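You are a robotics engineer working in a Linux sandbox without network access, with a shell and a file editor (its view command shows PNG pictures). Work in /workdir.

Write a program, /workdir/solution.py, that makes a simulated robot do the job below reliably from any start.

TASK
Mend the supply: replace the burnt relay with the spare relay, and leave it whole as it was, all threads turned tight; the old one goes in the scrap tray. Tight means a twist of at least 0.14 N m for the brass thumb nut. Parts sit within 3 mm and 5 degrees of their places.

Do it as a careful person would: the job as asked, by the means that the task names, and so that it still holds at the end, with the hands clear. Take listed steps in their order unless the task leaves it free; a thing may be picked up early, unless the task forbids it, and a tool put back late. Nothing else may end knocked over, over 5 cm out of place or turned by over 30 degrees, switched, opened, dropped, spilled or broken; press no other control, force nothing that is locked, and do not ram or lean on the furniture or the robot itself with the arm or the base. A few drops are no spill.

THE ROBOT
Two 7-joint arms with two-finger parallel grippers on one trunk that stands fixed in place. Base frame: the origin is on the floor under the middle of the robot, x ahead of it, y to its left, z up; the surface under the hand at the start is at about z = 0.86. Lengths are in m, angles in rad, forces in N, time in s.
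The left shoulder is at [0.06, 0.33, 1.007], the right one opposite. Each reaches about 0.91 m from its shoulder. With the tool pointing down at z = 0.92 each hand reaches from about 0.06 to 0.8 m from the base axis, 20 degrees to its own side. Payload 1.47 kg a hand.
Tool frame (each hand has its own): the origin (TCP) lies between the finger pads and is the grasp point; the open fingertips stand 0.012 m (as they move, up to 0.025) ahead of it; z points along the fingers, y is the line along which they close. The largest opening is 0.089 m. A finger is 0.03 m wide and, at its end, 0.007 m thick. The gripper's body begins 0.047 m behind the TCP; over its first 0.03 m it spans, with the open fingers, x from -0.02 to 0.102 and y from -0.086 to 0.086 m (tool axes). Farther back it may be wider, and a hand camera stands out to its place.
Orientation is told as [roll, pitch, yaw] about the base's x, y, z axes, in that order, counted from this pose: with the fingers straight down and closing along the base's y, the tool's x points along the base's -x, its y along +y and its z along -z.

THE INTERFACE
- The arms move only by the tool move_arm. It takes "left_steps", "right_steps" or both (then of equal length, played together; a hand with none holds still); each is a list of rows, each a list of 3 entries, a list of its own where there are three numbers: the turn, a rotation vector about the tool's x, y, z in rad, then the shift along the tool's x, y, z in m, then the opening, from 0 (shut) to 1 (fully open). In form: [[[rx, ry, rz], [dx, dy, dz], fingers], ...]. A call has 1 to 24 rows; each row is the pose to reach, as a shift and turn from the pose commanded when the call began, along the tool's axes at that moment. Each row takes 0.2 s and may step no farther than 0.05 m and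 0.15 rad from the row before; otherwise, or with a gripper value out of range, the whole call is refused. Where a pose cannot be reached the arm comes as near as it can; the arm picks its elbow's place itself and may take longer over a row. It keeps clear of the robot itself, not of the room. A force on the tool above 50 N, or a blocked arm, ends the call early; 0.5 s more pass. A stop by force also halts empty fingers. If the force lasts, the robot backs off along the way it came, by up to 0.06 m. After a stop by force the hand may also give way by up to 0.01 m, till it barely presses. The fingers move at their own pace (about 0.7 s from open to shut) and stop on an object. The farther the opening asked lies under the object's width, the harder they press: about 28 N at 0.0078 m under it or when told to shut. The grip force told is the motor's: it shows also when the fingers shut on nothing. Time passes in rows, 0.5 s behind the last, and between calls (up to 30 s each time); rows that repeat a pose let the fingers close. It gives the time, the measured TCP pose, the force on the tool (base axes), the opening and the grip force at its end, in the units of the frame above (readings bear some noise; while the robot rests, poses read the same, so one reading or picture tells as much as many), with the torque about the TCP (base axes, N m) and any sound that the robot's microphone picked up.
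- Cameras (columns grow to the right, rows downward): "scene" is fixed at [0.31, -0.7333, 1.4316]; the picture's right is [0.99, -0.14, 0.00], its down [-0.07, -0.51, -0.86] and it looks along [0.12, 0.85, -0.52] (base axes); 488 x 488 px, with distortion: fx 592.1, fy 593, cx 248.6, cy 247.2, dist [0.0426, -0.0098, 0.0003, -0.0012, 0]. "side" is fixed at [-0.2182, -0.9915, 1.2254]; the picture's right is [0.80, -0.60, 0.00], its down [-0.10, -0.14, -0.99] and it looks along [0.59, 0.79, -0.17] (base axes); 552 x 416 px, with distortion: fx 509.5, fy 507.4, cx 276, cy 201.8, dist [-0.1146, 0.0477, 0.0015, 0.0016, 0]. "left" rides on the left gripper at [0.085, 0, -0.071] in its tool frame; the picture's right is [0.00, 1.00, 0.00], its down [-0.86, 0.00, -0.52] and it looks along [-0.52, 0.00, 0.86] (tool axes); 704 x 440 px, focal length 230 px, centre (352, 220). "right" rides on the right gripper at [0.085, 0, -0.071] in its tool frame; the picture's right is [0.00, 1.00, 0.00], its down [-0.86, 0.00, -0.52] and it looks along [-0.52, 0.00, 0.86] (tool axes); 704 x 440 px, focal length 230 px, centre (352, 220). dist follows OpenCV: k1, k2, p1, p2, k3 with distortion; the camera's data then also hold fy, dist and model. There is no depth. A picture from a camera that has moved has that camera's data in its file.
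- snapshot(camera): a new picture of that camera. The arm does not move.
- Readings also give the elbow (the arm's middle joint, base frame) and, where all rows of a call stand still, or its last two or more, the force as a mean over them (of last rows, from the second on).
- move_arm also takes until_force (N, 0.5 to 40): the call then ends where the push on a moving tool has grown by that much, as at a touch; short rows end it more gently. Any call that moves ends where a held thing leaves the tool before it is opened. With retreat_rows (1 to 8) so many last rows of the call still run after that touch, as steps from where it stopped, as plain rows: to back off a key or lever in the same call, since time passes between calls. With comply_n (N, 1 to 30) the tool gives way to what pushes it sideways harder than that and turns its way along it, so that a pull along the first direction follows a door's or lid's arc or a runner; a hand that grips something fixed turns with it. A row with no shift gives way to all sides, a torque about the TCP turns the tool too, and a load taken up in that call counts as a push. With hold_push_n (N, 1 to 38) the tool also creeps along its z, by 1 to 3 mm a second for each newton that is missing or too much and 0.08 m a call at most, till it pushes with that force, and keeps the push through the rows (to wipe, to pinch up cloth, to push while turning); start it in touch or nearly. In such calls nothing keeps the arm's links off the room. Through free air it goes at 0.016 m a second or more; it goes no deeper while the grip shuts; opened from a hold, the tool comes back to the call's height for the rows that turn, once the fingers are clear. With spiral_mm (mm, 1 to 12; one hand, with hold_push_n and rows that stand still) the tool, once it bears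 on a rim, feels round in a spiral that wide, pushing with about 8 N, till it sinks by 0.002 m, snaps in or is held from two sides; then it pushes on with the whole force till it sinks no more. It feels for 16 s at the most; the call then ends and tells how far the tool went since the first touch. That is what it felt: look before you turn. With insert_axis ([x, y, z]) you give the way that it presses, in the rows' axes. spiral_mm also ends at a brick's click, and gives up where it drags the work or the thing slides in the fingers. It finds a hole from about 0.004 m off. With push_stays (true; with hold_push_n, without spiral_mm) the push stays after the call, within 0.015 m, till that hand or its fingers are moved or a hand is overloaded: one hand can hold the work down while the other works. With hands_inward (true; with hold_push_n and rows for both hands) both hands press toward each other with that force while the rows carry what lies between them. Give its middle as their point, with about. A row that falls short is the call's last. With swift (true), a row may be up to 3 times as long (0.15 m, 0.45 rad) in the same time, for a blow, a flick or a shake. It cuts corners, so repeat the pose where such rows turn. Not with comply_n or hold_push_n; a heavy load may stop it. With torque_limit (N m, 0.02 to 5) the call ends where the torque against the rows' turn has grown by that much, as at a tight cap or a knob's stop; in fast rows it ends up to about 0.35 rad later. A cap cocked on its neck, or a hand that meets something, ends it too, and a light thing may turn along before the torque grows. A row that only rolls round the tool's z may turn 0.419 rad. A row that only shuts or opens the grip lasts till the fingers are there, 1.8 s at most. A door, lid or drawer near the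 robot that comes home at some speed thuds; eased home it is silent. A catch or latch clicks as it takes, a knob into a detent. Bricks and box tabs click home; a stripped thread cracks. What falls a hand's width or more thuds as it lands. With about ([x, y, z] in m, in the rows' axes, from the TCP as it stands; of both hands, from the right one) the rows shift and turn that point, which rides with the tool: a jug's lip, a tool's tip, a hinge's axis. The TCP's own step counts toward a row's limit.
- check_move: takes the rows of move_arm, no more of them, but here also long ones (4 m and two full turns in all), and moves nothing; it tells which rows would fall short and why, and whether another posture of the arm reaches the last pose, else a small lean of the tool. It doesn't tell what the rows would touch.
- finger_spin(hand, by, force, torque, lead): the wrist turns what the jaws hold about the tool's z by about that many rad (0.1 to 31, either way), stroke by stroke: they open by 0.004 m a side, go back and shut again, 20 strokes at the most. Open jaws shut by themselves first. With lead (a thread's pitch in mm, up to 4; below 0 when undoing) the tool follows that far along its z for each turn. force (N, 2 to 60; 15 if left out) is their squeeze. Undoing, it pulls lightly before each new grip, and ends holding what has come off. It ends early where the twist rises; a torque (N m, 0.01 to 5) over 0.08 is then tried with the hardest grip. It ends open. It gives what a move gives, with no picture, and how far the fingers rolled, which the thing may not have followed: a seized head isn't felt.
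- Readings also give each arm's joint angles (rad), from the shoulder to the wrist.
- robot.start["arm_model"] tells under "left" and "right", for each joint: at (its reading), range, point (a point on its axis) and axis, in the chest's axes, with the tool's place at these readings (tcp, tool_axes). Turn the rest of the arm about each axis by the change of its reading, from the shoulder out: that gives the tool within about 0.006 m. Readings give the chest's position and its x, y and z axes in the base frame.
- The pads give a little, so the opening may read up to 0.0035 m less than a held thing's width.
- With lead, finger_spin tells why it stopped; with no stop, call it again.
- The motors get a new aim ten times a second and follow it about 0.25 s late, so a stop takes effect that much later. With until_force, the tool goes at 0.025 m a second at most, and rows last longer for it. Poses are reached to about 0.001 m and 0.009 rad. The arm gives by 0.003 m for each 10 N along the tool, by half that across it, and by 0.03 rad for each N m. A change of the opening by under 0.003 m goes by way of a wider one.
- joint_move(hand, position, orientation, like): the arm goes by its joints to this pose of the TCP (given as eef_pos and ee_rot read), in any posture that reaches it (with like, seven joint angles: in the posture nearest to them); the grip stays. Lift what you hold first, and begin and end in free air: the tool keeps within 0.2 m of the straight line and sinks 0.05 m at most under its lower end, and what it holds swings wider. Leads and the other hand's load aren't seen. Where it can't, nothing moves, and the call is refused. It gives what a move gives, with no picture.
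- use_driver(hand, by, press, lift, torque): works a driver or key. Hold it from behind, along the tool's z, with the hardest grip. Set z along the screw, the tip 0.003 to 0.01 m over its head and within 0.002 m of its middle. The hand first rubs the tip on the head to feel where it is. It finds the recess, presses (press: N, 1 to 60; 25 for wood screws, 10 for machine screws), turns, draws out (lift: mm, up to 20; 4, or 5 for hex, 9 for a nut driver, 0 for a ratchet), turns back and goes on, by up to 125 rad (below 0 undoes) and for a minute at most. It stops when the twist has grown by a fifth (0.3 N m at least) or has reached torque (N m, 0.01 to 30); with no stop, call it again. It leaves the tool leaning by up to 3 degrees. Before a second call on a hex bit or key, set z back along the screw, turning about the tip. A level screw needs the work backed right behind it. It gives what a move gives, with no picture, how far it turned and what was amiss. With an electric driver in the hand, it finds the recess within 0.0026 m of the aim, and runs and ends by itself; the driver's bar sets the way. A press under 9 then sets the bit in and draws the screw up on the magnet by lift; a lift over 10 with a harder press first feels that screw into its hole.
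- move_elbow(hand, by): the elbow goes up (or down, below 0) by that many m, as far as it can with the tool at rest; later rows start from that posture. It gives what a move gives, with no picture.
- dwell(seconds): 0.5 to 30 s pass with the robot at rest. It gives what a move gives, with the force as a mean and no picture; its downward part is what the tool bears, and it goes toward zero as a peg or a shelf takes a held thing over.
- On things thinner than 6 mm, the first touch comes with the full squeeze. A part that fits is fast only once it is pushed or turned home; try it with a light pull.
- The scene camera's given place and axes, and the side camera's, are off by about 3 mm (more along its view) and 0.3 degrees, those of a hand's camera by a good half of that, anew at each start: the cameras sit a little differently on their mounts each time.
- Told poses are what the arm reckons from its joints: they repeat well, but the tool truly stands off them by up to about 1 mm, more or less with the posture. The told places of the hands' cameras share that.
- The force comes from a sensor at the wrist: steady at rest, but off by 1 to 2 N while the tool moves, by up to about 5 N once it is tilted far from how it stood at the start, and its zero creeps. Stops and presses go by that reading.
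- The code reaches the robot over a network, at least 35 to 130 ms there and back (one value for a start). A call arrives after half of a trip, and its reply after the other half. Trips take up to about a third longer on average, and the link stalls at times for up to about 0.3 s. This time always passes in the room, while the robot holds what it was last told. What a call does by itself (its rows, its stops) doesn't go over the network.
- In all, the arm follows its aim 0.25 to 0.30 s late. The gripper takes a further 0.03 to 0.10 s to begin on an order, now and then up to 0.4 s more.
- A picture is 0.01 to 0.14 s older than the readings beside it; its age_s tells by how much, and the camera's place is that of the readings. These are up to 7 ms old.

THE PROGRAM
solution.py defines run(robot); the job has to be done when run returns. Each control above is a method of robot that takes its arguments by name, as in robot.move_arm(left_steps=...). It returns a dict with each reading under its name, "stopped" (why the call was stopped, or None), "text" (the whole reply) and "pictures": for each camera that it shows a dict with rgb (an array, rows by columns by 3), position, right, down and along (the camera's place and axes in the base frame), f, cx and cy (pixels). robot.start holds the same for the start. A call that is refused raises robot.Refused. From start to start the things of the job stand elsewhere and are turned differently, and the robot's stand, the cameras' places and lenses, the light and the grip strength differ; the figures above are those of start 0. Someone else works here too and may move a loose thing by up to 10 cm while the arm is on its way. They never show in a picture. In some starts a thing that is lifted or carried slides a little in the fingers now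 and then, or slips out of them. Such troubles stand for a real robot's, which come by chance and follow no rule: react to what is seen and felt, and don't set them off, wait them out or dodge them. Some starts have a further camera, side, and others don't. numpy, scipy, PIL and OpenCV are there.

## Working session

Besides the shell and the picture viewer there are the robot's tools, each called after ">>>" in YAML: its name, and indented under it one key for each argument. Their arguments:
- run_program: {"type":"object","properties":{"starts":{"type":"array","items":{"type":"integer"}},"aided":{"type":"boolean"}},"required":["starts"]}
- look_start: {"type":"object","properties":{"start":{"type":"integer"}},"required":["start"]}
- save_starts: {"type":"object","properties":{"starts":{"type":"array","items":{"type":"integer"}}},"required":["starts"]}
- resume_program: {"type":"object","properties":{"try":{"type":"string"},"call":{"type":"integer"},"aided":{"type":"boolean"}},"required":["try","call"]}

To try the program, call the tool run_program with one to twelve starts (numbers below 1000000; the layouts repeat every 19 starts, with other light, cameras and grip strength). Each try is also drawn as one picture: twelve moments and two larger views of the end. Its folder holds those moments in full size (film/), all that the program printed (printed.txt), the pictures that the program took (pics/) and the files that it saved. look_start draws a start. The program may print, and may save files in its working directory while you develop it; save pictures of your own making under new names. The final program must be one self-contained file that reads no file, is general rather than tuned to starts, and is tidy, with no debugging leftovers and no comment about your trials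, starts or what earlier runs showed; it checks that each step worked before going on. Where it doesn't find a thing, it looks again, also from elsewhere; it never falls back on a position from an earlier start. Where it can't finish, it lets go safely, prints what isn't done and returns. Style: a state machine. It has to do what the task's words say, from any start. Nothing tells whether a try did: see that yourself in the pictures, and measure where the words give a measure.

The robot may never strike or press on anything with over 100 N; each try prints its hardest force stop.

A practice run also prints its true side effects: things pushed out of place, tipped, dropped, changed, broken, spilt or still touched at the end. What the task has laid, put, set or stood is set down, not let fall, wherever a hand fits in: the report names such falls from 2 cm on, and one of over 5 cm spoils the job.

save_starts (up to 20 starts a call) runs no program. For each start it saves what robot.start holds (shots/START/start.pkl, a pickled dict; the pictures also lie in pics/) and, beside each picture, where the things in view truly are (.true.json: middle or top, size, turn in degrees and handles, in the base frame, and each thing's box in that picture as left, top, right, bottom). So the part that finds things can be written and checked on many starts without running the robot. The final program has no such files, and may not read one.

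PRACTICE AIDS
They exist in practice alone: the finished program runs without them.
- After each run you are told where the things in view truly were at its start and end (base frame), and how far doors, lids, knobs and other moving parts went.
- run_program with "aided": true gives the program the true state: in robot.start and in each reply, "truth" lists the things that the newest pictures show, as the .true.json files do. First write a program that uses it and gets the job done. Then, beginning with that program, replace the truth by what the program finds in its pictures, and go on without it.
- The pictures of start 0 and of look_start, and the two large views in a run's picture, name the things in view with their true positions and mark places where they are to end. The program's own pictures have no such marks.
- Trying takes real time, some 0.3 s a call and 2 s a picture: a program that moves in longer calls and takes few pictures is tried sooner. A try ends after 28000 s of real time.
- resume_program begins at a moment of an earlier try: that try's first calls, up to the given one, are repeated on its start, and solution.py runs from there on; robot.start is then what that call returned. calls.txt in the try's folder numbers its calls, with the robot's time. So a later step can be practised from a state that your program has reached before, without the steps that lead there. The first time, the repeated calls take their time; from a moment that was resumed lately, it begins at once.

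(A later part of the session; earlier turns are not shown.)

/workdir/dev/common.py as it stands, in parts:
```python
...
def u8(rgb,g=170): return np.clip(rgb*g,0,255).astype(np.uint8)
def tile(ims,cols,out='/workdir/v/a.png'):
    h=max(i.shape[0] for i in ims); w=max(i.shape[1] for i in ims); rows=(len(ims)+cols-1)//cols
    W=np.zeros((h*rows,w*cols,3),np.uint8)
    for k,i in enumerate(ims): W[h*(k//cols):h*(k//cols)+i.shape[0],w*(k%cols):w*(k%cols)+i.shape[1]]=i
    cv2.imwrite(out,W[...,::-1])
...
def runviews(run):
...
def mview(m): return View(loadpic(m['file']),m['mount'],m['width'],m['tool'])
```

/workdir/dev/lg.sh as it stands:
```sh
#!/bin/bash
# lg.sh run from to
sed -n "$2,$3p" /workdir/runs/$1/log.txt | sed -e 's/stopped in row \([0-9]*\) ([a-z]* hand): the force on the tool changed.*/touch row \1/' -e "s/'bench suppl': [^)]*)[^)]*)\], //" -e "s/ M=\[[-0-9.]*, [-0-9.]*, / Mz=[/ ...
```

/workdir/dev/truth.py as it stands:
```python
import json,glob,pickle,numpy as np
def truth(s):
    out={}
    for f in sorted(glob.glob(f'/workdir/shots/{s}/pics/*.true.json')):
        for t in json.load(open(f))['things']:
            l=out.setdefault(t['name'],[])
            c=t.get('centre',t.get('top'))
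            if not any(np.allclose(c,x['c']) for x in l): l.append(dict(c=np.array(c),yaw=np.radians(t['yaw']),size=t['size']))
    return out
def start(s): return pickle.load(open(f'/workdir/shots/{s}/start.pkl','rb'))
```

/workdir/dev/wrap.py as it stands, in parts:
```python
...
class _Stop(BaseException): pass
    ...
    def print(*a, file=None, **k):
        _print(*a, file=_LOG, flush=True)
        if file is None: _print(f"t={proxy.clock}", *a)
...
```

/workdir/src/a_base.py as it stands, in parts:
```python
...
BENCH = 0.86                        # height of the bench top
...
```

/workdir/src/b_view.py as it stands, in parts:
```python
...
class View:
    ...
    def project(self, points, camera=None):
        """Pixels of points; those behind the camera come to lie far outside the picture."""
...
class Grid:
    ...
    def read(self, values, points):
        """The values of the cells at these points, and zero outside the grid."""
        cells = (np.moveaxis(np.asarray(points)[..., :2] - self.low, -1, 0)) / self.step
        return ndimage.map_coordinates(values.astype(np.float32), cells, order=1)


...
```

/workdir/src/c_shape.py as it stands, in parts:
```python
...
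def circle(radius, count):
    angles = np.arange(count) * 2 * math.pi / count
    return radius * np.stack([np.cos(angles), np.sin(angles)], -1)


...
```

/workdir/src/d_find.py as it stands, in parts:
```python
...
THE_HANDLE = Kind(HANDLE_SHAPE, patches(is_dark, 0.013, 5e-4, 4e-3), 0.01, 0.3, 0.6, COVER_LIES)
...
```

```bash
cd /workdir && dev/lg.sh 029_start29 392 412 260; echo ......; dev/lg.sh 029_start29 452 468 260; echo .....;  dev/lg.sh 029_start29 552 568 260; echo ....; dev/lg.sh 029_start29 612 628 260; echo ....; dev/lg.sh 029_start29 672 686 260
```

```text
  353 t=568.6 move_ r {n: 1, rz: 0.0, d: [0.0, 0.0, 0.0], o: 0.0} p=[0.3421, -0.0618, 0.8882] r=[0.0, 0.0, -0.028] F=[0.1, 0.4, 0.3] Mz=[0.02] w=0.0211 g=27.6
  354 t=570.1 move_ r {n: 4, rz: -0.0, d: [0.0, 0.0, -96.8], o: 0.0} p=[0.3424, -0.0618, 0.9845] r=[0.0, 0.002, -0.028] F=[-0.1, 0.2, -0.1] Mz=[0.02] w=0.0211 g=27.7
  355 t=573.1 joint r {} p=[0.3585, 0.0195, 0.9847] r=[0.0, 0.003, -1.761] F=[0.4, 0.2, -0.2] Mz=[0.02] w=0.0211 g=27.8
  356 t=576.3 joint r {} p=[0.3751, 0.1006, 0.9847] r=[-0.002, -0.002, 2.759] F=[0.1, 0.3, -0.4] Mz=[0.02] w=0.0211 g=27.9
  358 t=577.4 SNAP#48 right truth {spare relay: [([0.487, 0.055, 0.894], 158.0, 0)], brass thumb: [([0.373, 0.101, 0.964], -98.0, 0), ([0.422, -0.077, 0.866], -149.0, 0)], scrap tray: [([0.399, 0.28, 0.875], -90.0, 0)], burnt relay: [([0.397, 0.281, 0.885], -4
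    near THE_COVER from [0.4546 0.0684 0.9238 yaw -22.11 tilt 0.13] -> [0.4550 0.0681 0.9243 yaw -22.06 tilt 0.08] s=0.98 n=78 d=0.14
  359 t=579.1 move_ r {until_force: 6.0, n: 2, rz: 0.0, d: [1.0, -0.1, 8.7], o: 0.0} p=[0.376, 0.1007, 0.9764] r=[-0.002, -0.002, 2.759] F=[0.1, 0.1, 0.0] Mz=[0.02] w=0.0211 g=28.2
  360 t=579.9 move_ r {n: 1, rz: -0.002, d: [-0.2, 0.5, 1.2], o: 0.0} p=[0.3759, 0.1006, 0.9752] r=[0.005, 0.005, 2.759] F=[0.0, 0.3, 0.0] Mz=[0.02] w=0.0211 g=27.5
  361 t=580.7 move_ r {n: 1, rz: -0.002, d: [-0.2, 0.4, 2.0], o: 0.0} p=[0.3753, 0.1, 0.9739] r=[-0.002, -0.002, 2.76] F=[0.2, 0.5, 0.2] Mz=[0.02] w=0.0211 g=27.7
  362 t=581.5 move_ r {n: 1, rz: -0.001, d: [0.2, -0.4, 2.7], o: 0.0} p=[0.3755, 0.1, 0.9701] r=[-0.002, -0.002, 2.759] F=[0.0, 0.2, 0.0] Mz=[0.02] w=0.0211 g=27.7
  363 t=584.0 move_ r {until_force: 3.0, n: 14, rz: -0.0, d: [0.0, 0.0, 20.0], o: 0.0} p=[0.3755, 0.1005, 0.9597] r=[-0.002, -0.002, 2.76] F=[0.3, 0.9, 0.5] Mz=[0.04] w=0.0211 g=28.0
      > touch row 9
  364 t=601.2 move_ r {hold_push_n: 4.0, spiral_mm: 3.0, n: 2, rz: 0.0, d: [0.0, 0.0, 0.0], o: 0.0} p=[0.3737, 0.0992, 0.9594] r=[0.0, 0.011, 2.7] F=[5.6, -2.4, 4.5] Mz=[0.02] w=0.0211 g=28.5
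      > the right tool went since the first touch: [-0.0018, -0.0015, -0.0002]
  365 t=603.2 move_ r {n: 7, rz: -0.0, d: [0.2, 0.0, -18.0], o: 0.0} p=[0.3696, 0.1008, 0.9755] r=[0.0, 0.003, 2.705] F=[0.3, 0.1, 0.2] Mz=[0.01] w=0.0211 g=28.6
    free_place nut -> [0.3260 -0.0620 0.8600 yaw 90.21 tilt 0.00]
  366 t=604.5 move_ r {n: 1, rz: -0.0, d: [0.0, 0.0, -9.5], o: 0.0} p=[0.369, 0.1002, 0.9847] r=[0.002, 0.003, 2.705] F=[0.3, 0.1, -0.1] Mz=[0.01] w=0.0211 g=28.1
  367 t=605.8 joint r {} p=[0.3484, 0.0186, 0.9846] r=[0.002, -0.005, 2.148] F=[0.2, 0.3, 0.3] Mz=[0.01] w=0.0211 g=28.4
  368 t=607.0 joint r {} p=[0.3258, -0.0624, 0.9855] r=[0.0, -0.002, 1.571] F=[0.4, 0.4, 0.4] Mz=[0.02] w=0.0211 g=27.7
  369 t=611.2 move_ r {until_force: 5.0, n: 18, rz: -0.001, d: [0.1, -0.2, 89.3], o: 0.0} p=[0.3264, -0.0625, 0.8961] r=[0.0, -0.002, 1.575] F=[0.2, 0.2, -0.1] Mz=[0.02] w=0.0211 g=28.1
  370 t=613.4 move_ r {until_force: 3.0, n: 14, rz: -0.0, d: [0.0, 0.0, 20.0], o: 0.0} p=[0.3266, -0.0624, 0.8877] r=[0.0, -0.002, 1.575] F=[0.1, 0.4, 0.7] Mz=[0.02] w=0.0211 g=28.0
......
  406 t=673.9 joint r {} p=[0.3751, 0.1002, 0.9851] r=[0.0, 0.0, 2.761] F=[0.1, 0.6, -0.1] Mz=[0.02] w=0.0218 g=27.6
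  408 t=675.0 SNAP#58 right truth {spare relay: [([0.487, 0.055, 0.894], 159.0, 0)], brass thumb: [([0.375, 0.101, 0.965], 3.0, 0), ([0.422, -0.077, 0.866], -149.0, 0)], scrap tray: [([0.399, 0.28, 0.875], -90.0, 0)], burnt relay: [([0.397, 0.281, 0.885], -45.
    near THE_COVER from [0.4550 0.0681 0.9243 yaw -22.06 tilt 0.08] -> [0.4540 0.0673 0.9245 yaw -21.17 tilt 0.01] s=0.97 n=78 d=0.14
  409 t=676.8 move_ r {until_force: 6.0, n: 3, rz: 0.0, d: [-0.8, 2.1, 10.1], o: 0.0} p=[0.3735, 0.099, 0.9753] r=[0.002, 0.002, 2.761] F=[-0.4, 0.4, 0.1] Mz=[0.02] w=0.0218 g=27.7
  410 t=677.6 move_ r {n: 1, rz: -0.002, d: [0.3, 0.5, 1.4], o: 0.0} p=[0.3736, 0.0978, 0.9743] r=[-0.01, 0.002, 2.763] F=[0.3, 0.6, 0.2] Mz=[0.01] w=0.0218 g=27.5
  411 t=678.4 move_ r {n: 1, rz: 0.0, d: [-0.3, -0.6, 2.4], o: 0.0} p=[0.3738, 0.0993, 0.9711] r=[0.002, 0.0, 2.761] F=[-0.3, 0.4, 0.0] Mz=[0.02] w=0.0218 g=28.1
  412 t=679.2 move_ r {n: 1, rz: -0.002, d: [0.1, 0.8, 1.2], o: 0.0} p=[0.3738, 0.0979, 0.9697] r=[0.002, 0.001, 2.763] F=[-0.4, 0.4, -0.2] Mz=[0.02] w=0.0218 g=28.1
  413 t=680.1 move_ r {n: 1, rz: 0.0, d: [-0.4, -0.5, -0.2], o: 0.0} p=[0.3733, 0.099, 0.9705] r=[-0.01, 0.002, 2.763] F=[0.1, 0.2, 0.0] Mz=[0.02] w=0.0218 g=27.8
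  414 t=680.9 move_ r {n: 1, rz: 0.0, d: [0.5, 0.4, 0.6], o: 0.0} p=[0.3742, 0.0982, 0.9696] r=[0.001, 0.0, 2.761] F=[0.0, 0.5, -0.2] Mz=[0.02] w=0.0218 g=27.8
  415 t=683.4 move_ r {until_force: 3.0, n: 14, rz: -0.0, d: [-0.0, -0.0, 20.0], o: 0.0} p=[0.3737, 0.0985, 0.9582] r=[0.002, 0.0, 2.763] F=[-0.4, 0.8, 0.5] Mz=[0.02] w=0.0215 g=27.7
      > touch row 10
  416 t=688.0 move_ r {hold_push_n: 4.0, spiral_mm: 3.0, n: 2, rz: 0.0, d: [0.0, 0.0, 0.0], o: 0.0} p=[0.3736, 0.0983, 0.9579] r=[-0.007, 0.0, 2.757] F=[0.0, 1.3, 0.9] Mz=[0.01] w=0.0215 g=27.8
      > the right tool went since the first touch: [0.0, -0.0002, -0.0003]
      > stopped in row 2 (right hand): it sank and bears again, or is held from two sides; the commanded pose is now the measured one
  417 t=688.8 move_ r {n: 1, rz: 0.0, d: [0.0, 0.0, 0.0], o: 0.0} p=[0.3736, 0.0983, 0.9579] r=[-0.009, 0.0, 2.756] F=[0.0, 1.0, 0.6] Mz=[0.01] w=0.0215 g=27.9
  418 t=690.2 move_ r {n: 4, rz: 1.276, d: [0.0, 0.0, 0.2], o: 0.0} p=[0.3738, 0.0985, 0.9578] r=[-0.003, -0.003, 1.48] F=[0.5, 0.8, 0.2] Mz=[0.0] w=0.0215 g=27.5
  419 t=691.3 move_ r {n: 1, rz: 0.0, d: [0.0, 0.0, 0.0], o: 34.0} p=[0.3738, 0.0985, 0.9578] r=[-0.004, -0.003, 1.482] F=[0.3, 0.5, 0.3] Mz=[0.01] w=0.0335 g=0.1
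.....
  494 t=823.5 SNAP#63 right truth {spare relay: [([0.487, 0.055, 0.894], 159.0, 0)], brass thumb: [([0.373, 0.099, 0.933], -27.0, 0), ([0.533, 0.037, 0.964], -159.0, 1)], scrap tray: [([0.399, 0.28, 0.875], -90.0, 0)], burnt relay: [([0.397, 0.281, 0.885], -45
    near THE_COVER from [0.4539 0.0672 0.9244 yaw -20.92 tilt 0.05] -> [0.4532 0.0670 0.9243 yaw -20.89 tilt 0.13] s=1.00 n=78 d=0.14
  495 t=825.3 move_ r {until_force: 6.0, n: 2, rz: 0.0, d: [0.0, 0.1, 9.9], o: 0.0} p=[0.5334, 0.0363, 0.9756] r=[0.0, 0.0, -0.369] F=[0.1, -0.1, -0.1] Mz=[0.01] w=0.0215 g=27.6
  496 t=826.9 move_ r {n: 1, rz: 0.0, d: [0.0, 0.1, 0.9], o: 0.0} p=[0.5346, 0.0367, 0.9743] r=[0.0, 0.0, -0.369] F=[0.2, 0.4, 0.0] Mz=[0.01] w=0.0215 g=28.0
  497 t=827.7 move_ r {n: 1, rz: 0.0, d: [1.0, -0.7, 1.6], o: 0.0} p=[0.5331, 0.036, 0.9727] r=[0.0, 0.0, -0.369] F=[0.0, 0.2, -0.1] Mz=[0.01] w=0.0215 g=28.1
  498 t=828.5 move_ r {n: 1, rz: 0.0, d: [-0.2, 0.5, 2.0], o: 0.0} p=[0.5339, 0.0365, 0.9707] r=[0.0, 0.0, -0.369] F=[0.5, 0.5, -0.1] Mz=[0.0] w=0.0215 g=28.2
  499 t=829.3 move_ r {n: 1, rz: 0.0, d: [0.4, -0.3, -0.0], o: 0.0} p=[0.5325, 0.0371, 0.9705] r=[0.0, 0.0, -0.369] F=[0.2, 0.2, -0.1] Mz=[0.01] w=0.0215 g=27.7
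  500 t=830.1 move_ r {n: 1, rz: 0.0, d: [-1.1, -0.3, -0.2], o: 0.0} p=[0.534, 0.0365, 0.9707] r=[0.0, 0.0, -0.369] F=[0.3, 0.3, 0.0] Mz=[0.01] w=0.0215 g=27.9
  501 t=832.6 move_ r {until_force: 3.0, n: 14, rz: 0.0, d: [0.0, 0.0, 20.0], o: 0.0} p=[0.5335, 0.0359, 0.9595] r=[0.0, 0.0, -0.369] F=[0.1, 0.5, 0.3] Mz=[-0.01] w=0.0215 g=28.4
      > touch row 9
  502 t=849.8 move_ r {hold_push_n: 4.0, spiral_mm: 3.0, n: 2, rz: 0.0, d: [0.0, 0.0, 0.0], o: 0.0} p=[0.5328, 0.0328, 0.959] r=[0.0, -0.007, -0.401] F=[-3.6, -3.1, 6.3] Mz=[0.01] w=0.0211 g=28.8
      > the right tool went since the first touch: [-0.001, -0.0032, -0.0005]
  503 t=851.6 move_ r {n: 6, rz: 0.0, d: [-0.1, 0.0, -18.0], o: 0.0} p=[0.5335, 0.0337, 0.974] r=[0.0, -0.005, -0.402] F=[0.4, 0.2, -0.2] Mz=[0.01] w=0.0211 g=28.0
    free_place nut -> [0.4220 -0.0940 0.8600 yaw -11.90 tilt 0.00]
  504 t=852.5 move_ r {n: 1, rz: 0.0, d: [-0.1, -0.0, -11.0], o: 0.0} p=[0.5328, 0.0344, 0.9854] r=[0.0, -0.004, -0.402] F=[0.5, 0.1, -0.1] Mz=[0.01] w=0.0211 g=28.4
  505 t=854.0 joint r {} p=[0.4772, -0.0299, 0.9853] r=[0.005, -0.002, -0.298] F=[0.1, 0.3, -0.1] Mz=[0.01] w=0.0211 g=27.6
  506 t=855.3 joint r {} p=[0.4215, -0.0941, 0.9848] r=[0.0, 0.002, -0.213] F=[-0.1, 0.3, 0.3] Mz=[0.02] w=0.0211 g=27.8
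....
  546 t=914.5 joint r {} p=[0.5339, 0.037, 0.9851] r=[-0.002, -0.005, -0.363] F=[-0.1, 0.4, 0.1] Mz=[0.0] w=0.0218 g=28.2
  548 t=915.6 SNAP#73 right truth {spare relay: [([0.486, 0.053, 0.894], 158.0, 0)], brass thumb: [([0.373, 0.099, 0.933], -28.0, 0), ([0.533, 0.037, 0.965], -170.0, 0)], scrap tray: [([0.399, 0.28, 0.875], -90.0, 0)], burnt relay: [([0.397, 0.281, 0.885], -45
    near THE_COVER from [0.4532 0.0670 0.9243 yaw -20.89 tilt 0.13] -> [0.4532 0.0655 0.9245 yaw -21.97 tilt 0.23] s=0.98 n=78 d=0.14
  549 t=917.5 move_ r {until_force: 6.0, n: 3, rz: 0.0, d: [-0.4, -3.4, 10.3], o: 0.0} p=[0.5328, 0.0327, 0.9742] r=[0.009, -0.003, -0.363] F=[0.3, 0.4, -0.4] Mz=[0.01] w=0.0218 g=27.6
  550 t=918.4 move_ r {n: 1, rz: -0.0, d: [0.2, 0.6, 0.4], o: 0.0} p=[0.5325, 0.0336, 0.9745] r=[0.004, -0.01, -0.363] F=[0.3, 0.4, -0.3] Mz=[0.0] w=0.0218 g=28.0
  551 t=919.2 move_ r {n: 1, rz: 0.0, d: [-0.4, -0.1, 2.7], o: 0.0} p=[0.5326, 0.0341, 0.9716] r=[-0.003, -0.003, -0.363] F=[0.1, 0.6, -0.1] Mz=[0.0] w=0.0218 g=27.9
  552 t=920.0 move_ r {n: 1, rz: 0.0, d: [-0.5, -0.6, 1.8], o: 0.0} p=[0.533, 0.0328, 0.9702] r=[0.003, -0.01, -0.363] F=[-0.1, 0.4, -0.3] Mz=[0.0] w=0.0218 g=27.8
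  553 t=920.8 move_ r {n: 1, rz: 0.0, d: [0.3, 0.4, 0.4], o: 0.0} p=[0.5329, 0.0328, 0.9703] r=[0.003, -0.01, -0.363] F=[0.0, 0.4, -0.3] Mz=[0.0] w=0.0218 g=27.8
  554 t=921.6 move_ r {n: 1, rz: 0.0, d: [0.2, 0.5, 0.5], o: 0.0} p=[0.5337, 0.034, 0.9691] r=[0.003, -0.01, -0.363] F=[0.0, 0.3, -0.1] Mz=[0.0] w=0.0218 g=28.0
  555 t=923.9 move_ r {until_force: 3.0, n: 14, rz: 0.0, d: [0.2, -0.1, 20.0], o: 0.0} p=[0.5334, 0.0327, 0.9584] r=[0.002, -0.004, -0.363] F=[0.4, -2.0, 0.6] Mz=[0.03] w=0.0218 g=28.0
      > touch row 9
  556 t=941.1 move_ r {hold_push_n: 4.0, spiral_mm: 3.0, n: 2, rz: 0.0, d: [0.0, 0.0, 0.0], o: 0.0} p=[0.532, 0.0279, 0.9573] r=[0.007, -0.005, -0.44] F=[5.6, -1.3, 3.7] Mz=[0.0] w=0.0218 g=28.3
      > the right tool went since the first touch: [-0.0014, -0.0049, -0.0011]
  557 t=943.2 move_ r {n: 7, rz: -0.0, d: [-0.1, 0.1, -18.0], o: 0.0} p=[0.5279, 0.0302, 0.9727] r=[0.004, 0.001, -0.435] F=[0.2, 0.4, -0.4] Mz=[0.01] w=0.0218 g=28.4
    free_place nut -> [0.4220 -0.0940 0.8600 yaw -11.90 tilt 0.00]
  558 t=944.1 move_ r {n: 1, rz: 0.0, d: [0.0, 0.0, -12.3], o: 0.0} p=[0.5275, 0.0308, 0.984] r=[0.002, 0.001, -0.435] F=[0.2, 0.3, 0.0] Mz=[0.02] w=0.0218 g=28.1
  559 t=945.5 joint r {} p=[0.4748, -0.0316, 0.9844] r=[0.001, 0.0, -0.314] F=[0.2, 0.5, -0.3] Mz=[0.02] w=0.0218 g=28.1
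....
  600 t=1006.1 SNAP#83 right truth {spare relay: [([0.485, 0.048, 0.894], 156.0, 0)], brass thumb: [([0.374, 0.099, 0.933], -30.0, 0), ([0.532, 0.034, 0.965], 172.0, 1)], scrap tray: [([0.399, 0.28, 0.875], -90.0, 0)], burnt relay: [([0.397, 0.281, 0.885], -45
    near THE_COVER from [0.4532 0.0655 0.9245 yaw -21.97 tilt 0.23] -> [0.4526 0.0625 0.9245 yaw -24.14 tilt 0.31] s=0.98 n=78 d=0.14
  601 t=1007.6 move_ r {n: 1, rz: 0.0, d: [-1.5, -6.6, 0.0], o: 0.0} p=[0.5319, 0.0263, 0.9847] r=[0.0, 0.011, -0.388] F=[0.1, 0.6, -0.1] Mz=[0.02] w=0.0211 g=28.5
  602 t=1008.9 move_ r {until_force: 6.0, n: 3, rz: -0.009, d: [0.5, 0.6, 10.0], o: 0.0} p=[0.5316, 0.0273, 0.9748] r=[0.0, -0.002, -0.377] F=[0.5, 0.2, 0.1] Mz=[0.0] w=0.0211 g=28.5
  603 t=1009.7 move_ r {n: 1, rz: 0.002, d: [-0.1, -0.2, 1.1], o: 0.0} p=[0.5319, 0.0274, 0.9739] r=[0.0, -0.004, -0.377] F=[0.0, 0.1, 0.0] Mz=[0.01] w=0.0211 g=27.7
  604 t=1010.5 move_ r {n: 1, rz: 0.002, d: [0.2, -0.4, 2.2], o: 0.0} p=[0.5307, 0.0268, 0.9715] r=[0.0, 0.01, -0.377] F=[0.2, 0.5, -0.1] Mz=[0.02] w=0.0211 g=27.5
  605 t=1011.3 move_ r {n: 1, rz: 0.002, d: [-0.8, 0.6, 1.8], o: 0.0} p=[0.5319, 0.027, 0.9699] r=[0.0, -0.004, -0.377] F=[0.3, 0.2, 0.2] Mz=[0.0] w=0.0211 g=28.1
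  606 t=1013.8 move_ r {until_force: 3.0, n: 14, rz: -0.0, d: [0.1, 0.0, 20.0], o: 0.0} p=[0.5316, 0.0267, 0.9577] r=[0.0, -0.002, -0.377] F=[0.0, -0.2, 0.6] Mz=[0.03] w=0.0211 g=27.8
      > touch row 10
  607 t=1021.5 move_ r {hold_push_n: 4.0, spiral_mm: 3.0, n: 2, rz: 0.0, d: [0.0, 0.0, 0.0], o: 0.0} p=[0.531, 0.0255, 0.9576] r=[0.0, -0.005, -0.388] F=[0.2, -0.2, 0.5] Mz=[-0.01] w=0.0211 g=27.6
      > the right tool went since the first touch: [-0.0006, -0.0012, -0.0002]
      > stopped in row 2 (right hand): it sank and bears again, or is held from two sides; the commanded pose is now the measured one
  608 t=1022.3 move_ r {n: 1, rz: 0.0, d: [0.0, 0.0, 0.0], o: 0.0} p=[0.531, 0.0255, 0.9576] r=[-0.002, -0.005, -0.388] F=[0.1, 0.0, 0.3] Mz=[-0.02] w=0.0211 g=28.2
  609 t=1025.3 move_ r {n: 12, rz: -1.576, d: [0.0, 0.0, 0.6], o: 0.0} p=[0.5308, 0.0259, 0.9571] r=[-0.009, -0.002, 1.192] F=[0.0, 0.6, 0.4] Mz=[0.02] w=0.0211 g=27.8
  610 t=1026.3 move_ r {n: 1, rz: 0.0, d: [0.0, 0.0, 0.0], o: 34.0} p=[0.531, 0.0257, 0.9571] r=[-0.009, -0.003, 1.192] F=[0.2, 0.5, 0.1] Mz=[0.01] w=0.0343 g=0.1
```

```bash
cd /workdir && for s in 28 34 35 32; do echo "--- $s"; cut -c1-110 runs/029_start$s/printed.txt; done; ls runs/029_start28
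```

```text
--- 28
t=257.6 PARK_COVER: the cover slipped out of the fingers.
t=430.8   ->LOOS tilt 37/39 z0.907 err 10
t=464.4 PARK_COVER: something is in the hand's way.
t=715.3   ->LOST tilt 37/39 z0.907 err 10
t=715.3 RECOVER: the cover is nowhere to be seen.
t=740.5   ->LOOS tilt 24/39 z0.907 err 9
t=775.3 PARK_COVER: something is in the hand's way.
t=977.1   ->LOST tilt 24/39 z0.907 err 9
t=977.1 RECOVER: the cover is nowhere to be seen.
t=1001.5   ->LOOS tilt 38/39 z0.907 err 9
t=1032.8 PARK_COVER: something is in the hand's way.
t=1186.6   ->LOST tilt 38/40 z0.907 err 10
t=1186.6 RECOVER: the cover is nowhere to be seen.
t=1211.2   ->LOOS tilt 39/40 z0.907 err 8
t=1242.9 PARK_COVER: something is in the hand's way.
t=1498.7   ->LOST tilt 39/40 z0.907 err 8
t=1498.7 RECOVER: the cover is nowhere to be seen.
t=1523.0   ->LOOS tilt 39/40 z0.907 err 9
t=1555.4 Not done: the burnt relay is not in the scrap tray; the spare relay is not plugged in; the cover is n
--- 34
t=255.4 PARK_COVER: the cover slipped out of the fingers.
t=273.5   ->LOOS tilt 32/36 z0.904 err 10
t=309.0 PARK_COVER: something is in the hand's way.
t=376.1   ->LOOS tilt 28/36 z0.904 err 9
t=409.2 PARK_COVER: something is in the hand's way.
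t=487.8   ->LOOS tilt 28/36 z0.904 err 9
t=521.3 PARK_COVER: something is in the hand's way.
t=582.3   ->LOOS tilt 28/36 z0.904 err 9
t=613.9 PARK_COVER: something is in the hand's way.
t=632.5   ->LOOS tilt 34/36 z0.905 err 9
t=658.4 Not done: the burnt relay is not in the scrap tray; the spare relay is not plugged in; the cover is no
--- 35
t=239.1 PARK_COVER: the cover slipped out of the fingers.
t=361.0   ->LOOS tilt 7/37 z0.905 err 348
t=500.1 FIT_COVER: the fingers did not close on the cover.
t=584.1   ->LOOS tilt 12/36 z0.905 err 10
t=623.3 FIT_COVER: the fingers did not close on the cover.
t=652.5   ->LOOS tilt 35/35 z0.904 err 9
t=682.9 FIT_COVER: something is in the hand's way.
t=742.5   ->LOOS tilt 35/35 z0.904 err 9
t=773.1 FIT_COVER: something is in the hand's way.
t=817.4   ->LOOS tilt 10/36 z0.905 err 11
t=854.6 FIT_COVER: the fingers did not close on the cover.
t=884.3   ->LOOS tilt 11/36 z0.904 err 10
t=914.1 Not done: the cover is not on; a thumb nut is not tight.
--- 32
t=237.8 PARK_COVER: the cover slipped out of the fingers.
t=411.7   ->LOST tilt 0/26 z0.914 err 56
t=411.7 RECOVER: the supply was not where the left camera looked for it.
t=450.9   ->LOOS tilt 27/26 z0.914 err 10
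t=619.1 FIT_COVER: the cover slipped out of the fingers.
t=640.6   ->LOOS tilt 11/10 z0.882 err 7
t=853.5 A nut is on its seat and bears a twist of 0.21 N m.
t=998.3 A nut is on its seat and bears a twist of 0.31 N m.
t=1016.8 The supply is mended.
calls.txt
film
film.png
log.txt
map.png
pics
printed.txt
solution.py
state_0.txt
state_119.txt
state_128.txt
state_141.txt
state_148.txt
state_19.txt
state_234.txt
state_240.txt
state_362.txt
state_381.txt
state_387.txt
state_485.txt
state_504.txt
state_510.txt
state_592.txt
state_611.txt
state_617.txt
state_63.txt
state_72.txt
state_743.txt
views.jsonl
```

```bash
cd /workdir && grep -n -E "===|###|locate|examine|lying_at|grasp |END" runs/029_start28/log.txt | cut -c1-200 | sed -n 10,60p
```

```text
161:### DROP PARK_COVER [0.4454 -0.1420 0.9557 yaw 99.96 tilt 0.00]
164:=== RECOVER cover t=257.6 call 148
180:    lying_at NONE
181:    examine cover [ 0.407 -0.033  0.867] -> NONE
203:    lying_at NONE
204:    examine cover [ 0.499 -0.07   0.952] -> NONE
214:    lying_at NONE
215:    examine cover [ 0.479 -0.025  0.887] -> NONE
232:    lying_at s=0.97 n=172
233:    examine cover [ 0.411 -0.15   0.905] -> [0.4187 -0.1526 0.8965 yaw -80.43 tilt 37.38]
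234:    locate cover -> [0.4187 -0.1526 0.8965 yaw -80.43 tilt 37.38] centre [ 0.4169 -0.1529  0.8989] axis [-0.6  -0.1   0.79]
236:=== PARK_COVER cover t=430.8 call 234
237:    grasp cover right [0.0000 0.0000 0.0300 yaw -0.00 tilt 0.00] clear 18.6
246:=== RECOVER cover t=464.4 call 240
263:    lying_at NONE
264:    examine cover [ 0.404 -0.03   0.861] -> NONE
285:    lying_at NONE
286:    examine cover [ 0.499 -0.069  0.952] -> NONE
324:    lying_at NONE
325:    examine cover [ 0.499 -0.08   0.964] -> NONE
339:    lying_at NONE
340:    examine cover [ 0.402 -0.038  0.898] -> NONE
346:=== RECOVER cover t=715.3 call 362
361:    lying_at s=0.87 n=175
362:    examine cover [ 0.412 -0.149  0.894] -> [0.4147 -0.1504 0.8957 yaw 98.86 tilt 23.85]
363:    locate cover -> [0.4147 -0.1504 0.8957 yaw 98.86 tilt 23.85] centre [ 0.4135 -0.1506  0.8985] axis [-0.4  -0.07  0.91]
365:=== PARK_COVER cover t=740.5 call 381
366:    grasp cover left [0.0000 0.0000 0.0300 yaw 180.00 tilt 0.00] clear 18.5
375:=== RECOVER cover t=775.3 call 387
406:    lying_at NONE
407:    examine cover [ 0.5   -0.066  0.95 ] -> NONE
434:    lying_at NONE
435:    examine cover [ 0.5   -0.079  0.963] -> NONE
449:    lying_at NONE
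450:    examine cover [ 0.402 -0.038  0.897] -> NONE
456:=== RECOVER cover t=977.1 call 485
471:    lying_at s=0.98 n=169
472:    examine cover [ 0.413 -0.151  0.895] -> [0.4183 -0.1508 0.8972 yaw 99.45 tilt 38.30]
473:    locate cover -> [0.4183 -0.1508 0.8972 yaw 99.45 tilt 38.30] centre [ 0.4165 -0.1511  0.8996] axis [-0.61 -0.1   0.78]
475:=== PARK_COVER cover t=1001.5 call 504
476:    grasp cover left [0.0000 0.0000 0.0300 yaw -0.00 tilt 0.00] clear 18.9
485:=== RECOVER cover t=1032.8 call 510
516:    lying_at NONE
517:    examine cover [ 0.5   -0.068  0.951] -> NONE
536:    lying_at NONE
537:    examine cover [ 0.402 -0.044  0.881] -> NONE
552:=== RECOVER cover t=1186.6 call 592
567:    lying_at s=0.97 n=168
568:    examine cover [ 0.414 -0.152  0.896] -> [0.4190 -0.1521 0.8983 yaw 99.75 tilt 38.87]
569:    locate cover -> [0.4190 -0.1521 0.8983 yaw 99.75 tilt 38.87] centre [ 0.4172 -0.1524  0.9006] axis [-0.62 -0.1   0.78]
571:=== PARK_COVER cover t=1211.2 call 611
```

```bash
cd /workdir && dev/lg.sh 029_start28 150 163 250; dev/lg.sh 029_start28 236 246 250; dev/lg.sh 029_start28 475 485 250; cat > /tmp/a.py <<'E'
exec(open('/workdir/dev/common.py').read())
ms=runviews('029_start28')
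sel=[m for m in ms if 225<=m['call']<=238]
print([(m['call'],m['state']) for m in sel])
tile([u8(mview(m).rgb) for m in sel[:4]],2)
E
python3 /tmp/a.py
```

```text
  137 t=243.2 move_ r {n: 1, rz: -0.004, d: [-0.8, 0.4, 1.9], o: np.float64(28.0)} p=[0.5165, -0.1766, 0.9539] r=[0.0, 0.007, -1.396] F=[-0.4, 0.3, 0.2] Mz=[0.0] w=0.0277 g=0.1
  138 t=244.0 move_ r {n: 1, rz: 0.005, d: [0.7, -0.3, -0.1], o: np.float64(28.0)} p=[0.5157, -0.1754, 0.954] r=[0.003, -0.002, -1.405] F=[-0.4, 0.0, 0.1] Mz=[0.01] w=0.0277 g=0.1
  139 t=244.9 move_ r {n: 1, rz: -0.004, d: [-0.7, 0.2, 0.0], o: np.float64(28.0)} p=[0.5165, -0.1767, 0.954] r=[-0.005, -0.006, -1.396] F=[-0.2, 0.2, 0.0] Mz=[0.01] w=0.0277 g=0.0
  140 t=246.2 move_ r {n: 1, rz: 0.0, d: [0.0, 0.0, 0.0], o: 0.0} p=[0.5163, -0.1767, 0.9542] r=[-0.005, -0.005, -1.4] F=[-1.1, 0.0, 0.4] Mz=[-0.1] w=0.0141 g=28.0
  141 t=248.1 move_ r {n: 6, rz: 0.0, d: [-0.1, -0.1, -18.0], o: 0.0} p=[0.5162, -0.1763, 0.9715] r=[-0.003, -0.005, -1.396] F=[-0.5, 0.3, -1.6] Mz=[0.0] w=0.0141 g=27.7
=== PARK_COVER cover t=248.1 call 141
    free_place cover -> [0.3420 -0.0940 0.8600 yaw 84.93 tilt 0.00]
  142 t=249.8 move_ r {n: 1, rz: -0.0, d: [-0.1, -0.0, -13.5], o: 0.0} p=[0.5159, -0.1766, 0.9853] r=[-0.005, -0.005, -1.396] F=[-0.1, 0.1, -1.5] Mz=[0.0] w=0.0141 g=28.6
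  143 t=251.5 move_ r {n: 5, rz: 0, d: [45.2, -64.0, 0.2], o: 0.0} p=[0.4454, -0.1426, 0.9858] r=[-0.005, -0.005, -1.396] F=[-0.1, 0.2, -1.4] Mz=[0.01] w=0.0141 g=27.8
  144 t=252.6 move_ r {n: 1, rz: 0, d: [0, 0, 0], o: 22.1} p=[0.4458, -0.1427, 0.986] r=[-0.005, -0.005, -1.396] F=[-0.3, 0.3, 0.2] Mz=[0.0] w=0.0224 g=0.0
  145 t=253.9 move_ r {n: 1, rz: 0, d: [0, 0, 0], o: 0.0} p=[0.4457, -0.1427, 0.9859] r=[-0.005, -0.005, -1.396] F=[-0.2, 0.3, 0.2] Mz=[0.0] w=0.0 g=22.9
### DROP PARK_COVER [0.4454 -0.1420 0.9557 yaw 99.96 tilt 0.00]
  148 t=257.6 move_ r {n: 1, rz: 0.0, d: [0.0, 0.0, 0.0], o: 35.0} p=[0.4457, -0.1427, 0.9859] r=[-0.005, -0.005, -1.396] F=[-0.1, 0.4, 0.1] Mz=[0.01] w=0.035 g=0.0
PARK_COVER: the cover slipped out of the fingers.
=== PARK_COVER cover t=430.8 call 234
    grasp cover right [0.0000 0.0000 0.0300 yaw -0.00 tilt 0.00] clear 18.6
  235 t=454.1 move_ r {n: 1, rz: 0.0, d: [0.0, 0.0, 0.0], o: np.float64(28.0)} p=[0.406, -0.1691, 1.0051] r=[-0.004, -0.002, 1.317] F=[-0.2, 0.3, -0.1] Mz=[0.0] w=0.0281 g=0.1
  236 t=458.1 joint r {} p=[0.4009, -0.1557, 0.9852] r=[0.654, 0.002, -1.403] F=[0.1, 1.0, -0.4] Mz=[-0.07] w=0.0281 g=0.0
  238 t=459.2 SNAP#37 right truth {spare relay: [([0.461, -0.324, 0.881], -24.0, 0)], brass thumb: [([0.359, -0.285, 0.866], 68.0, 0), ([0.485, -0.429, 0.866], 166.0, 0)], burnt relay: [([0.521, -0.211, 0.894], -81.0, 0)], scrap tray: [([0.498, 0.06,
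    near THE_COVER from [0.4187 -0.1526 0.8965 yaw -80.43 tilt 37.38] -> [0.4184 -0.1529 0.8965 yaw -81.38 tilt 37.38] s=0.89 n=119 d=0.23
  239 t=463.3 move_ r {until_force: 6.0, n: 12, rz: 0.01, d: [-0.0, -36.7, 47.2], o: np.float64(28.0)} p=[0.4, -0.1556, 0.9439] r=[0.653, 0.003, -1.414] F=[-0.6, 0.7, 0.8] Mz=[-0.07] w=0.0277 g=0.2
      > touch row 11
  240 t=464.4 move_ r {n: 2, rz: 0.0, d: [0.1, 25.0, -32.6], o: np.float64(28.0)} p=[0.3996, -0.1549, 0.9852] r=[0.649, 0.001, -1.414] F=[0.1, 0.8, -0.6] Mz=[-0.07] w=0.0281 g=0.0
PARK_COVER: something is in the hands way.
=== RECOVER cover t=464.4 call 240
=== PARK_COVER cover t=1001.5 call 504
    grasp cover left [0.0000 0.0000 0.0300 yaw -0.00 tilt 0.00] clear 18.9
  505 t=1022.8 move_ l {n: 1, rz: 0.0, d: [0.0, 0.0, 0.0], o: np.float64(28.0)} p=[0.3937, -0.1489, 1.0046] r=[-0.002, 0.0, -0.092] F=[0.3, 0.3, 0.0] Mz=[0.0] w=0.0277 g=0.1
  506 t=1026.3 joint l {} p=[0.3999, -0.154, 0.9847] r=[-0.667, 0.002, 1.732] F=[0.4, -0.3, -0.6] Mz=[0.03] w=0.0277 g=0.0
  508 t=1027.5 SNAP#113 left truth {spare relay: [([0.461, -0.324, 0.881], -24.0, 0)], brass thumb: [([0.359, -0.285, 0.866], 68.0, 0), ([0.485, -0.429, 0.866], 166.0, 0)], burnt relay: [([0.521, -0.211, 0.894], -81.0, 0)], scrap tray: [([0.498, 0.06
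    near THE_COVER from [0.4183 -0.1508 0.8972 yaw 99.45 tilt 38.30] -> [0.4183 -0.1497 0.8972 yaw 100.09 tilt 38.30] s=0.96 n=119 d=0.19
  509 t=1031.7 move_ l {until_force: 6.0, n: 12, rz: -0.012, d: [-1.1, 36.4, 46.4], o: np.float64(28.0)} p=[0.3992, -0.1538, 0.9434] r=[-0.665, 0.002, 1.751] F=[-0.2, -0.2, 0.3] Mz=[0.03] w=0.0277 g=0.1
      > touch row 11
  510 t=1032.8 move_ l {n: 2, rz: 0.0, d: [0.1, -25.7, -32.7], o: np.float64(28.0)} p=[0.3997, -0.1532, 0.9848] r=[-0.665, 0.002, 1.749] F=[0.5, -0.2, -0.5] Mz=[0.02] w=0.0277 g=0.1
PARK_COVER: something is in the hands way.
=== RECOVER cover t=1032.8 call 510
[(225, 'RECOVER'), (228, 'RECOVER'), (231, 'RECOVER'), (234, 'RECOVER'), (238, 'PARK_COVER')]
```

View /workdir/v/a.png

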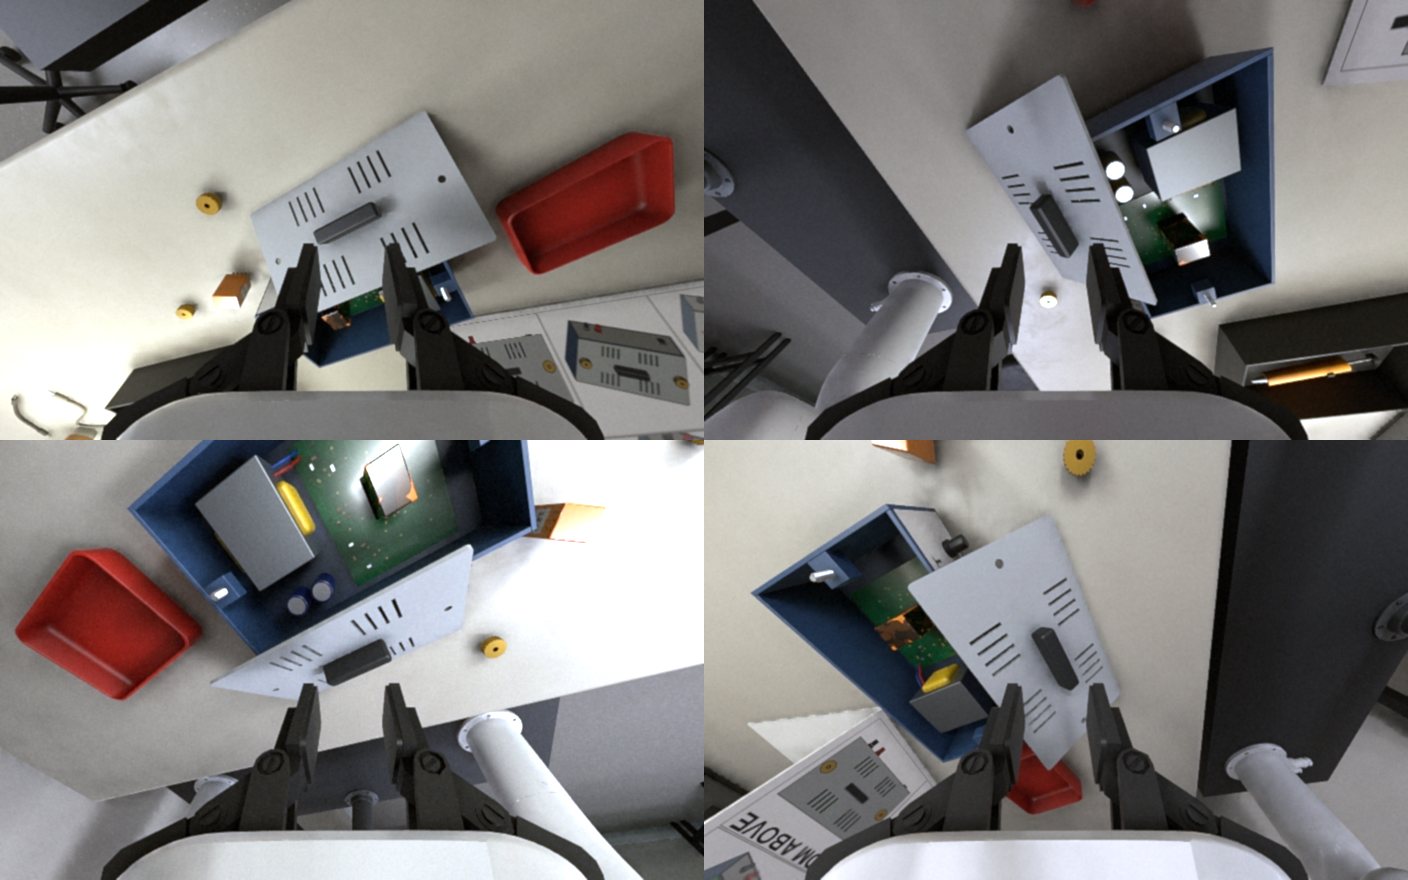

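```bash
cd /workdir && cat > dev/coverset.py <<'E'
exec(open('/workdir/dev/common.py').read())
for _f in sorted(glob.glob('/workdir/src/[e-f]_*.py')): exec(compile(open(_f).read(),_f,'exec'))
def episodes(runs):
    """RECOVER episodes of the cover: (run, metas)"""
    for run in runs:
        ms=runviews(run); calls=[int(l.split()[-1]) for l in open(f'/workdir/runs/{run}/log.txt') if l.startswith('===')]
        heads=[l for l in open(f'/workdir/runs/{run}/log.txt') if l.startswith('===')]
        for h,a,b in zip(heads,calls,calls[1:]+[10**6]):
            if 'RECOVER cover' in h: yield run,a,[m for m in ms if a<m['call']<=b]
def handle_true(m):
    return np.array(m['truth']['supply cover'][0][0]), m['truth']['supply cover'][0]
E
cat > /tmp/a.py <<'E'
exec(open('/workdir/dev/coverset.py').read())
eps=list(episodes(['029_start28']))
run,a,ms=eps[1]
c,_=handle_true(ms[0]); print(c,len(ms))
ims=[]
for m in ms[:14]:
    v=mview(m); z=BENCH+0.02
    hs=THE_HANDLE.hints(v,z); eye=v.camera[:3,3]
    ds=[]
    im=u8(v.rgb).copy()
    for x,y,_ in hs:
        w=np.array((x,y,z+0.013))-eye; w/=np.linalg.norm(w); ds.append(round(1000*np.linalg.norm(np.cross(w,c-eye))))
        cv2.circle(im,tuple(v.project(np.array((x,y,z+0.013))).astype(int)),6,(0,255,0),2)
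    print(m['call'],np.round(m['tool'][:3,3],3),ds)
    ims.append(cv2.resize(im,None,fx=0.6,fy=0.6))
tile(ims[:9],3)
E
python3 /tmp/a.py
```

```text
[ 0.411 -0.152  0.907] 34
244 [ 0.418 -0.153  1.1  ] [240, 233, 208, 6, 178, 228, 127, 223]
247 [ 0.418 -0.153  1.1  ] [189, 4, 114, 159, 225, 112, 176, 151]
250 [ 0.418 -0.153  1.1  ] [172, 112, 217, 2, 193, 138, 182, 111]
254 [ 0.404 -0.05   1.005] [124, 165, 9, 162, 161, 96, 151]
257 [ 0.424 -0.032  1.005] [2, 78, 92, 217, 224, 160, 99, 109]
260 [ 0.405 -0.01   1.005] [105, 140, 161, 2, 168, 171, 213]
263 [ 0.384 -0.027  1.005] [123, 69, 4, 114, 118, 154, 191, 123]
267 [ 0.418 -0.153  1.1  ] [231, 159, 3, 232, 239, 204, 120, 122]
270 [ 0.418 -0.153  1.1  ] [230, 123, 4, 198, 154, 220, 149, 212]
274 [ 0.5 -0.3  1.1] [251, 126, 199, 279, 177, 238, 132, 217]
277 [ 0.5 -0.3  1.1] [323, 2, 306, 126, 142, 127]
282 [ 0.48  -0.062  1.005] [136, 87, 3, 204, 206, 123, 207, 206]
285 [ 0.503 -0.049  1.005] [250, 108, 223, 110, 123, 262]
288 [ 0.518 -0.074  1.005] [5, 115, 82, 55]
```

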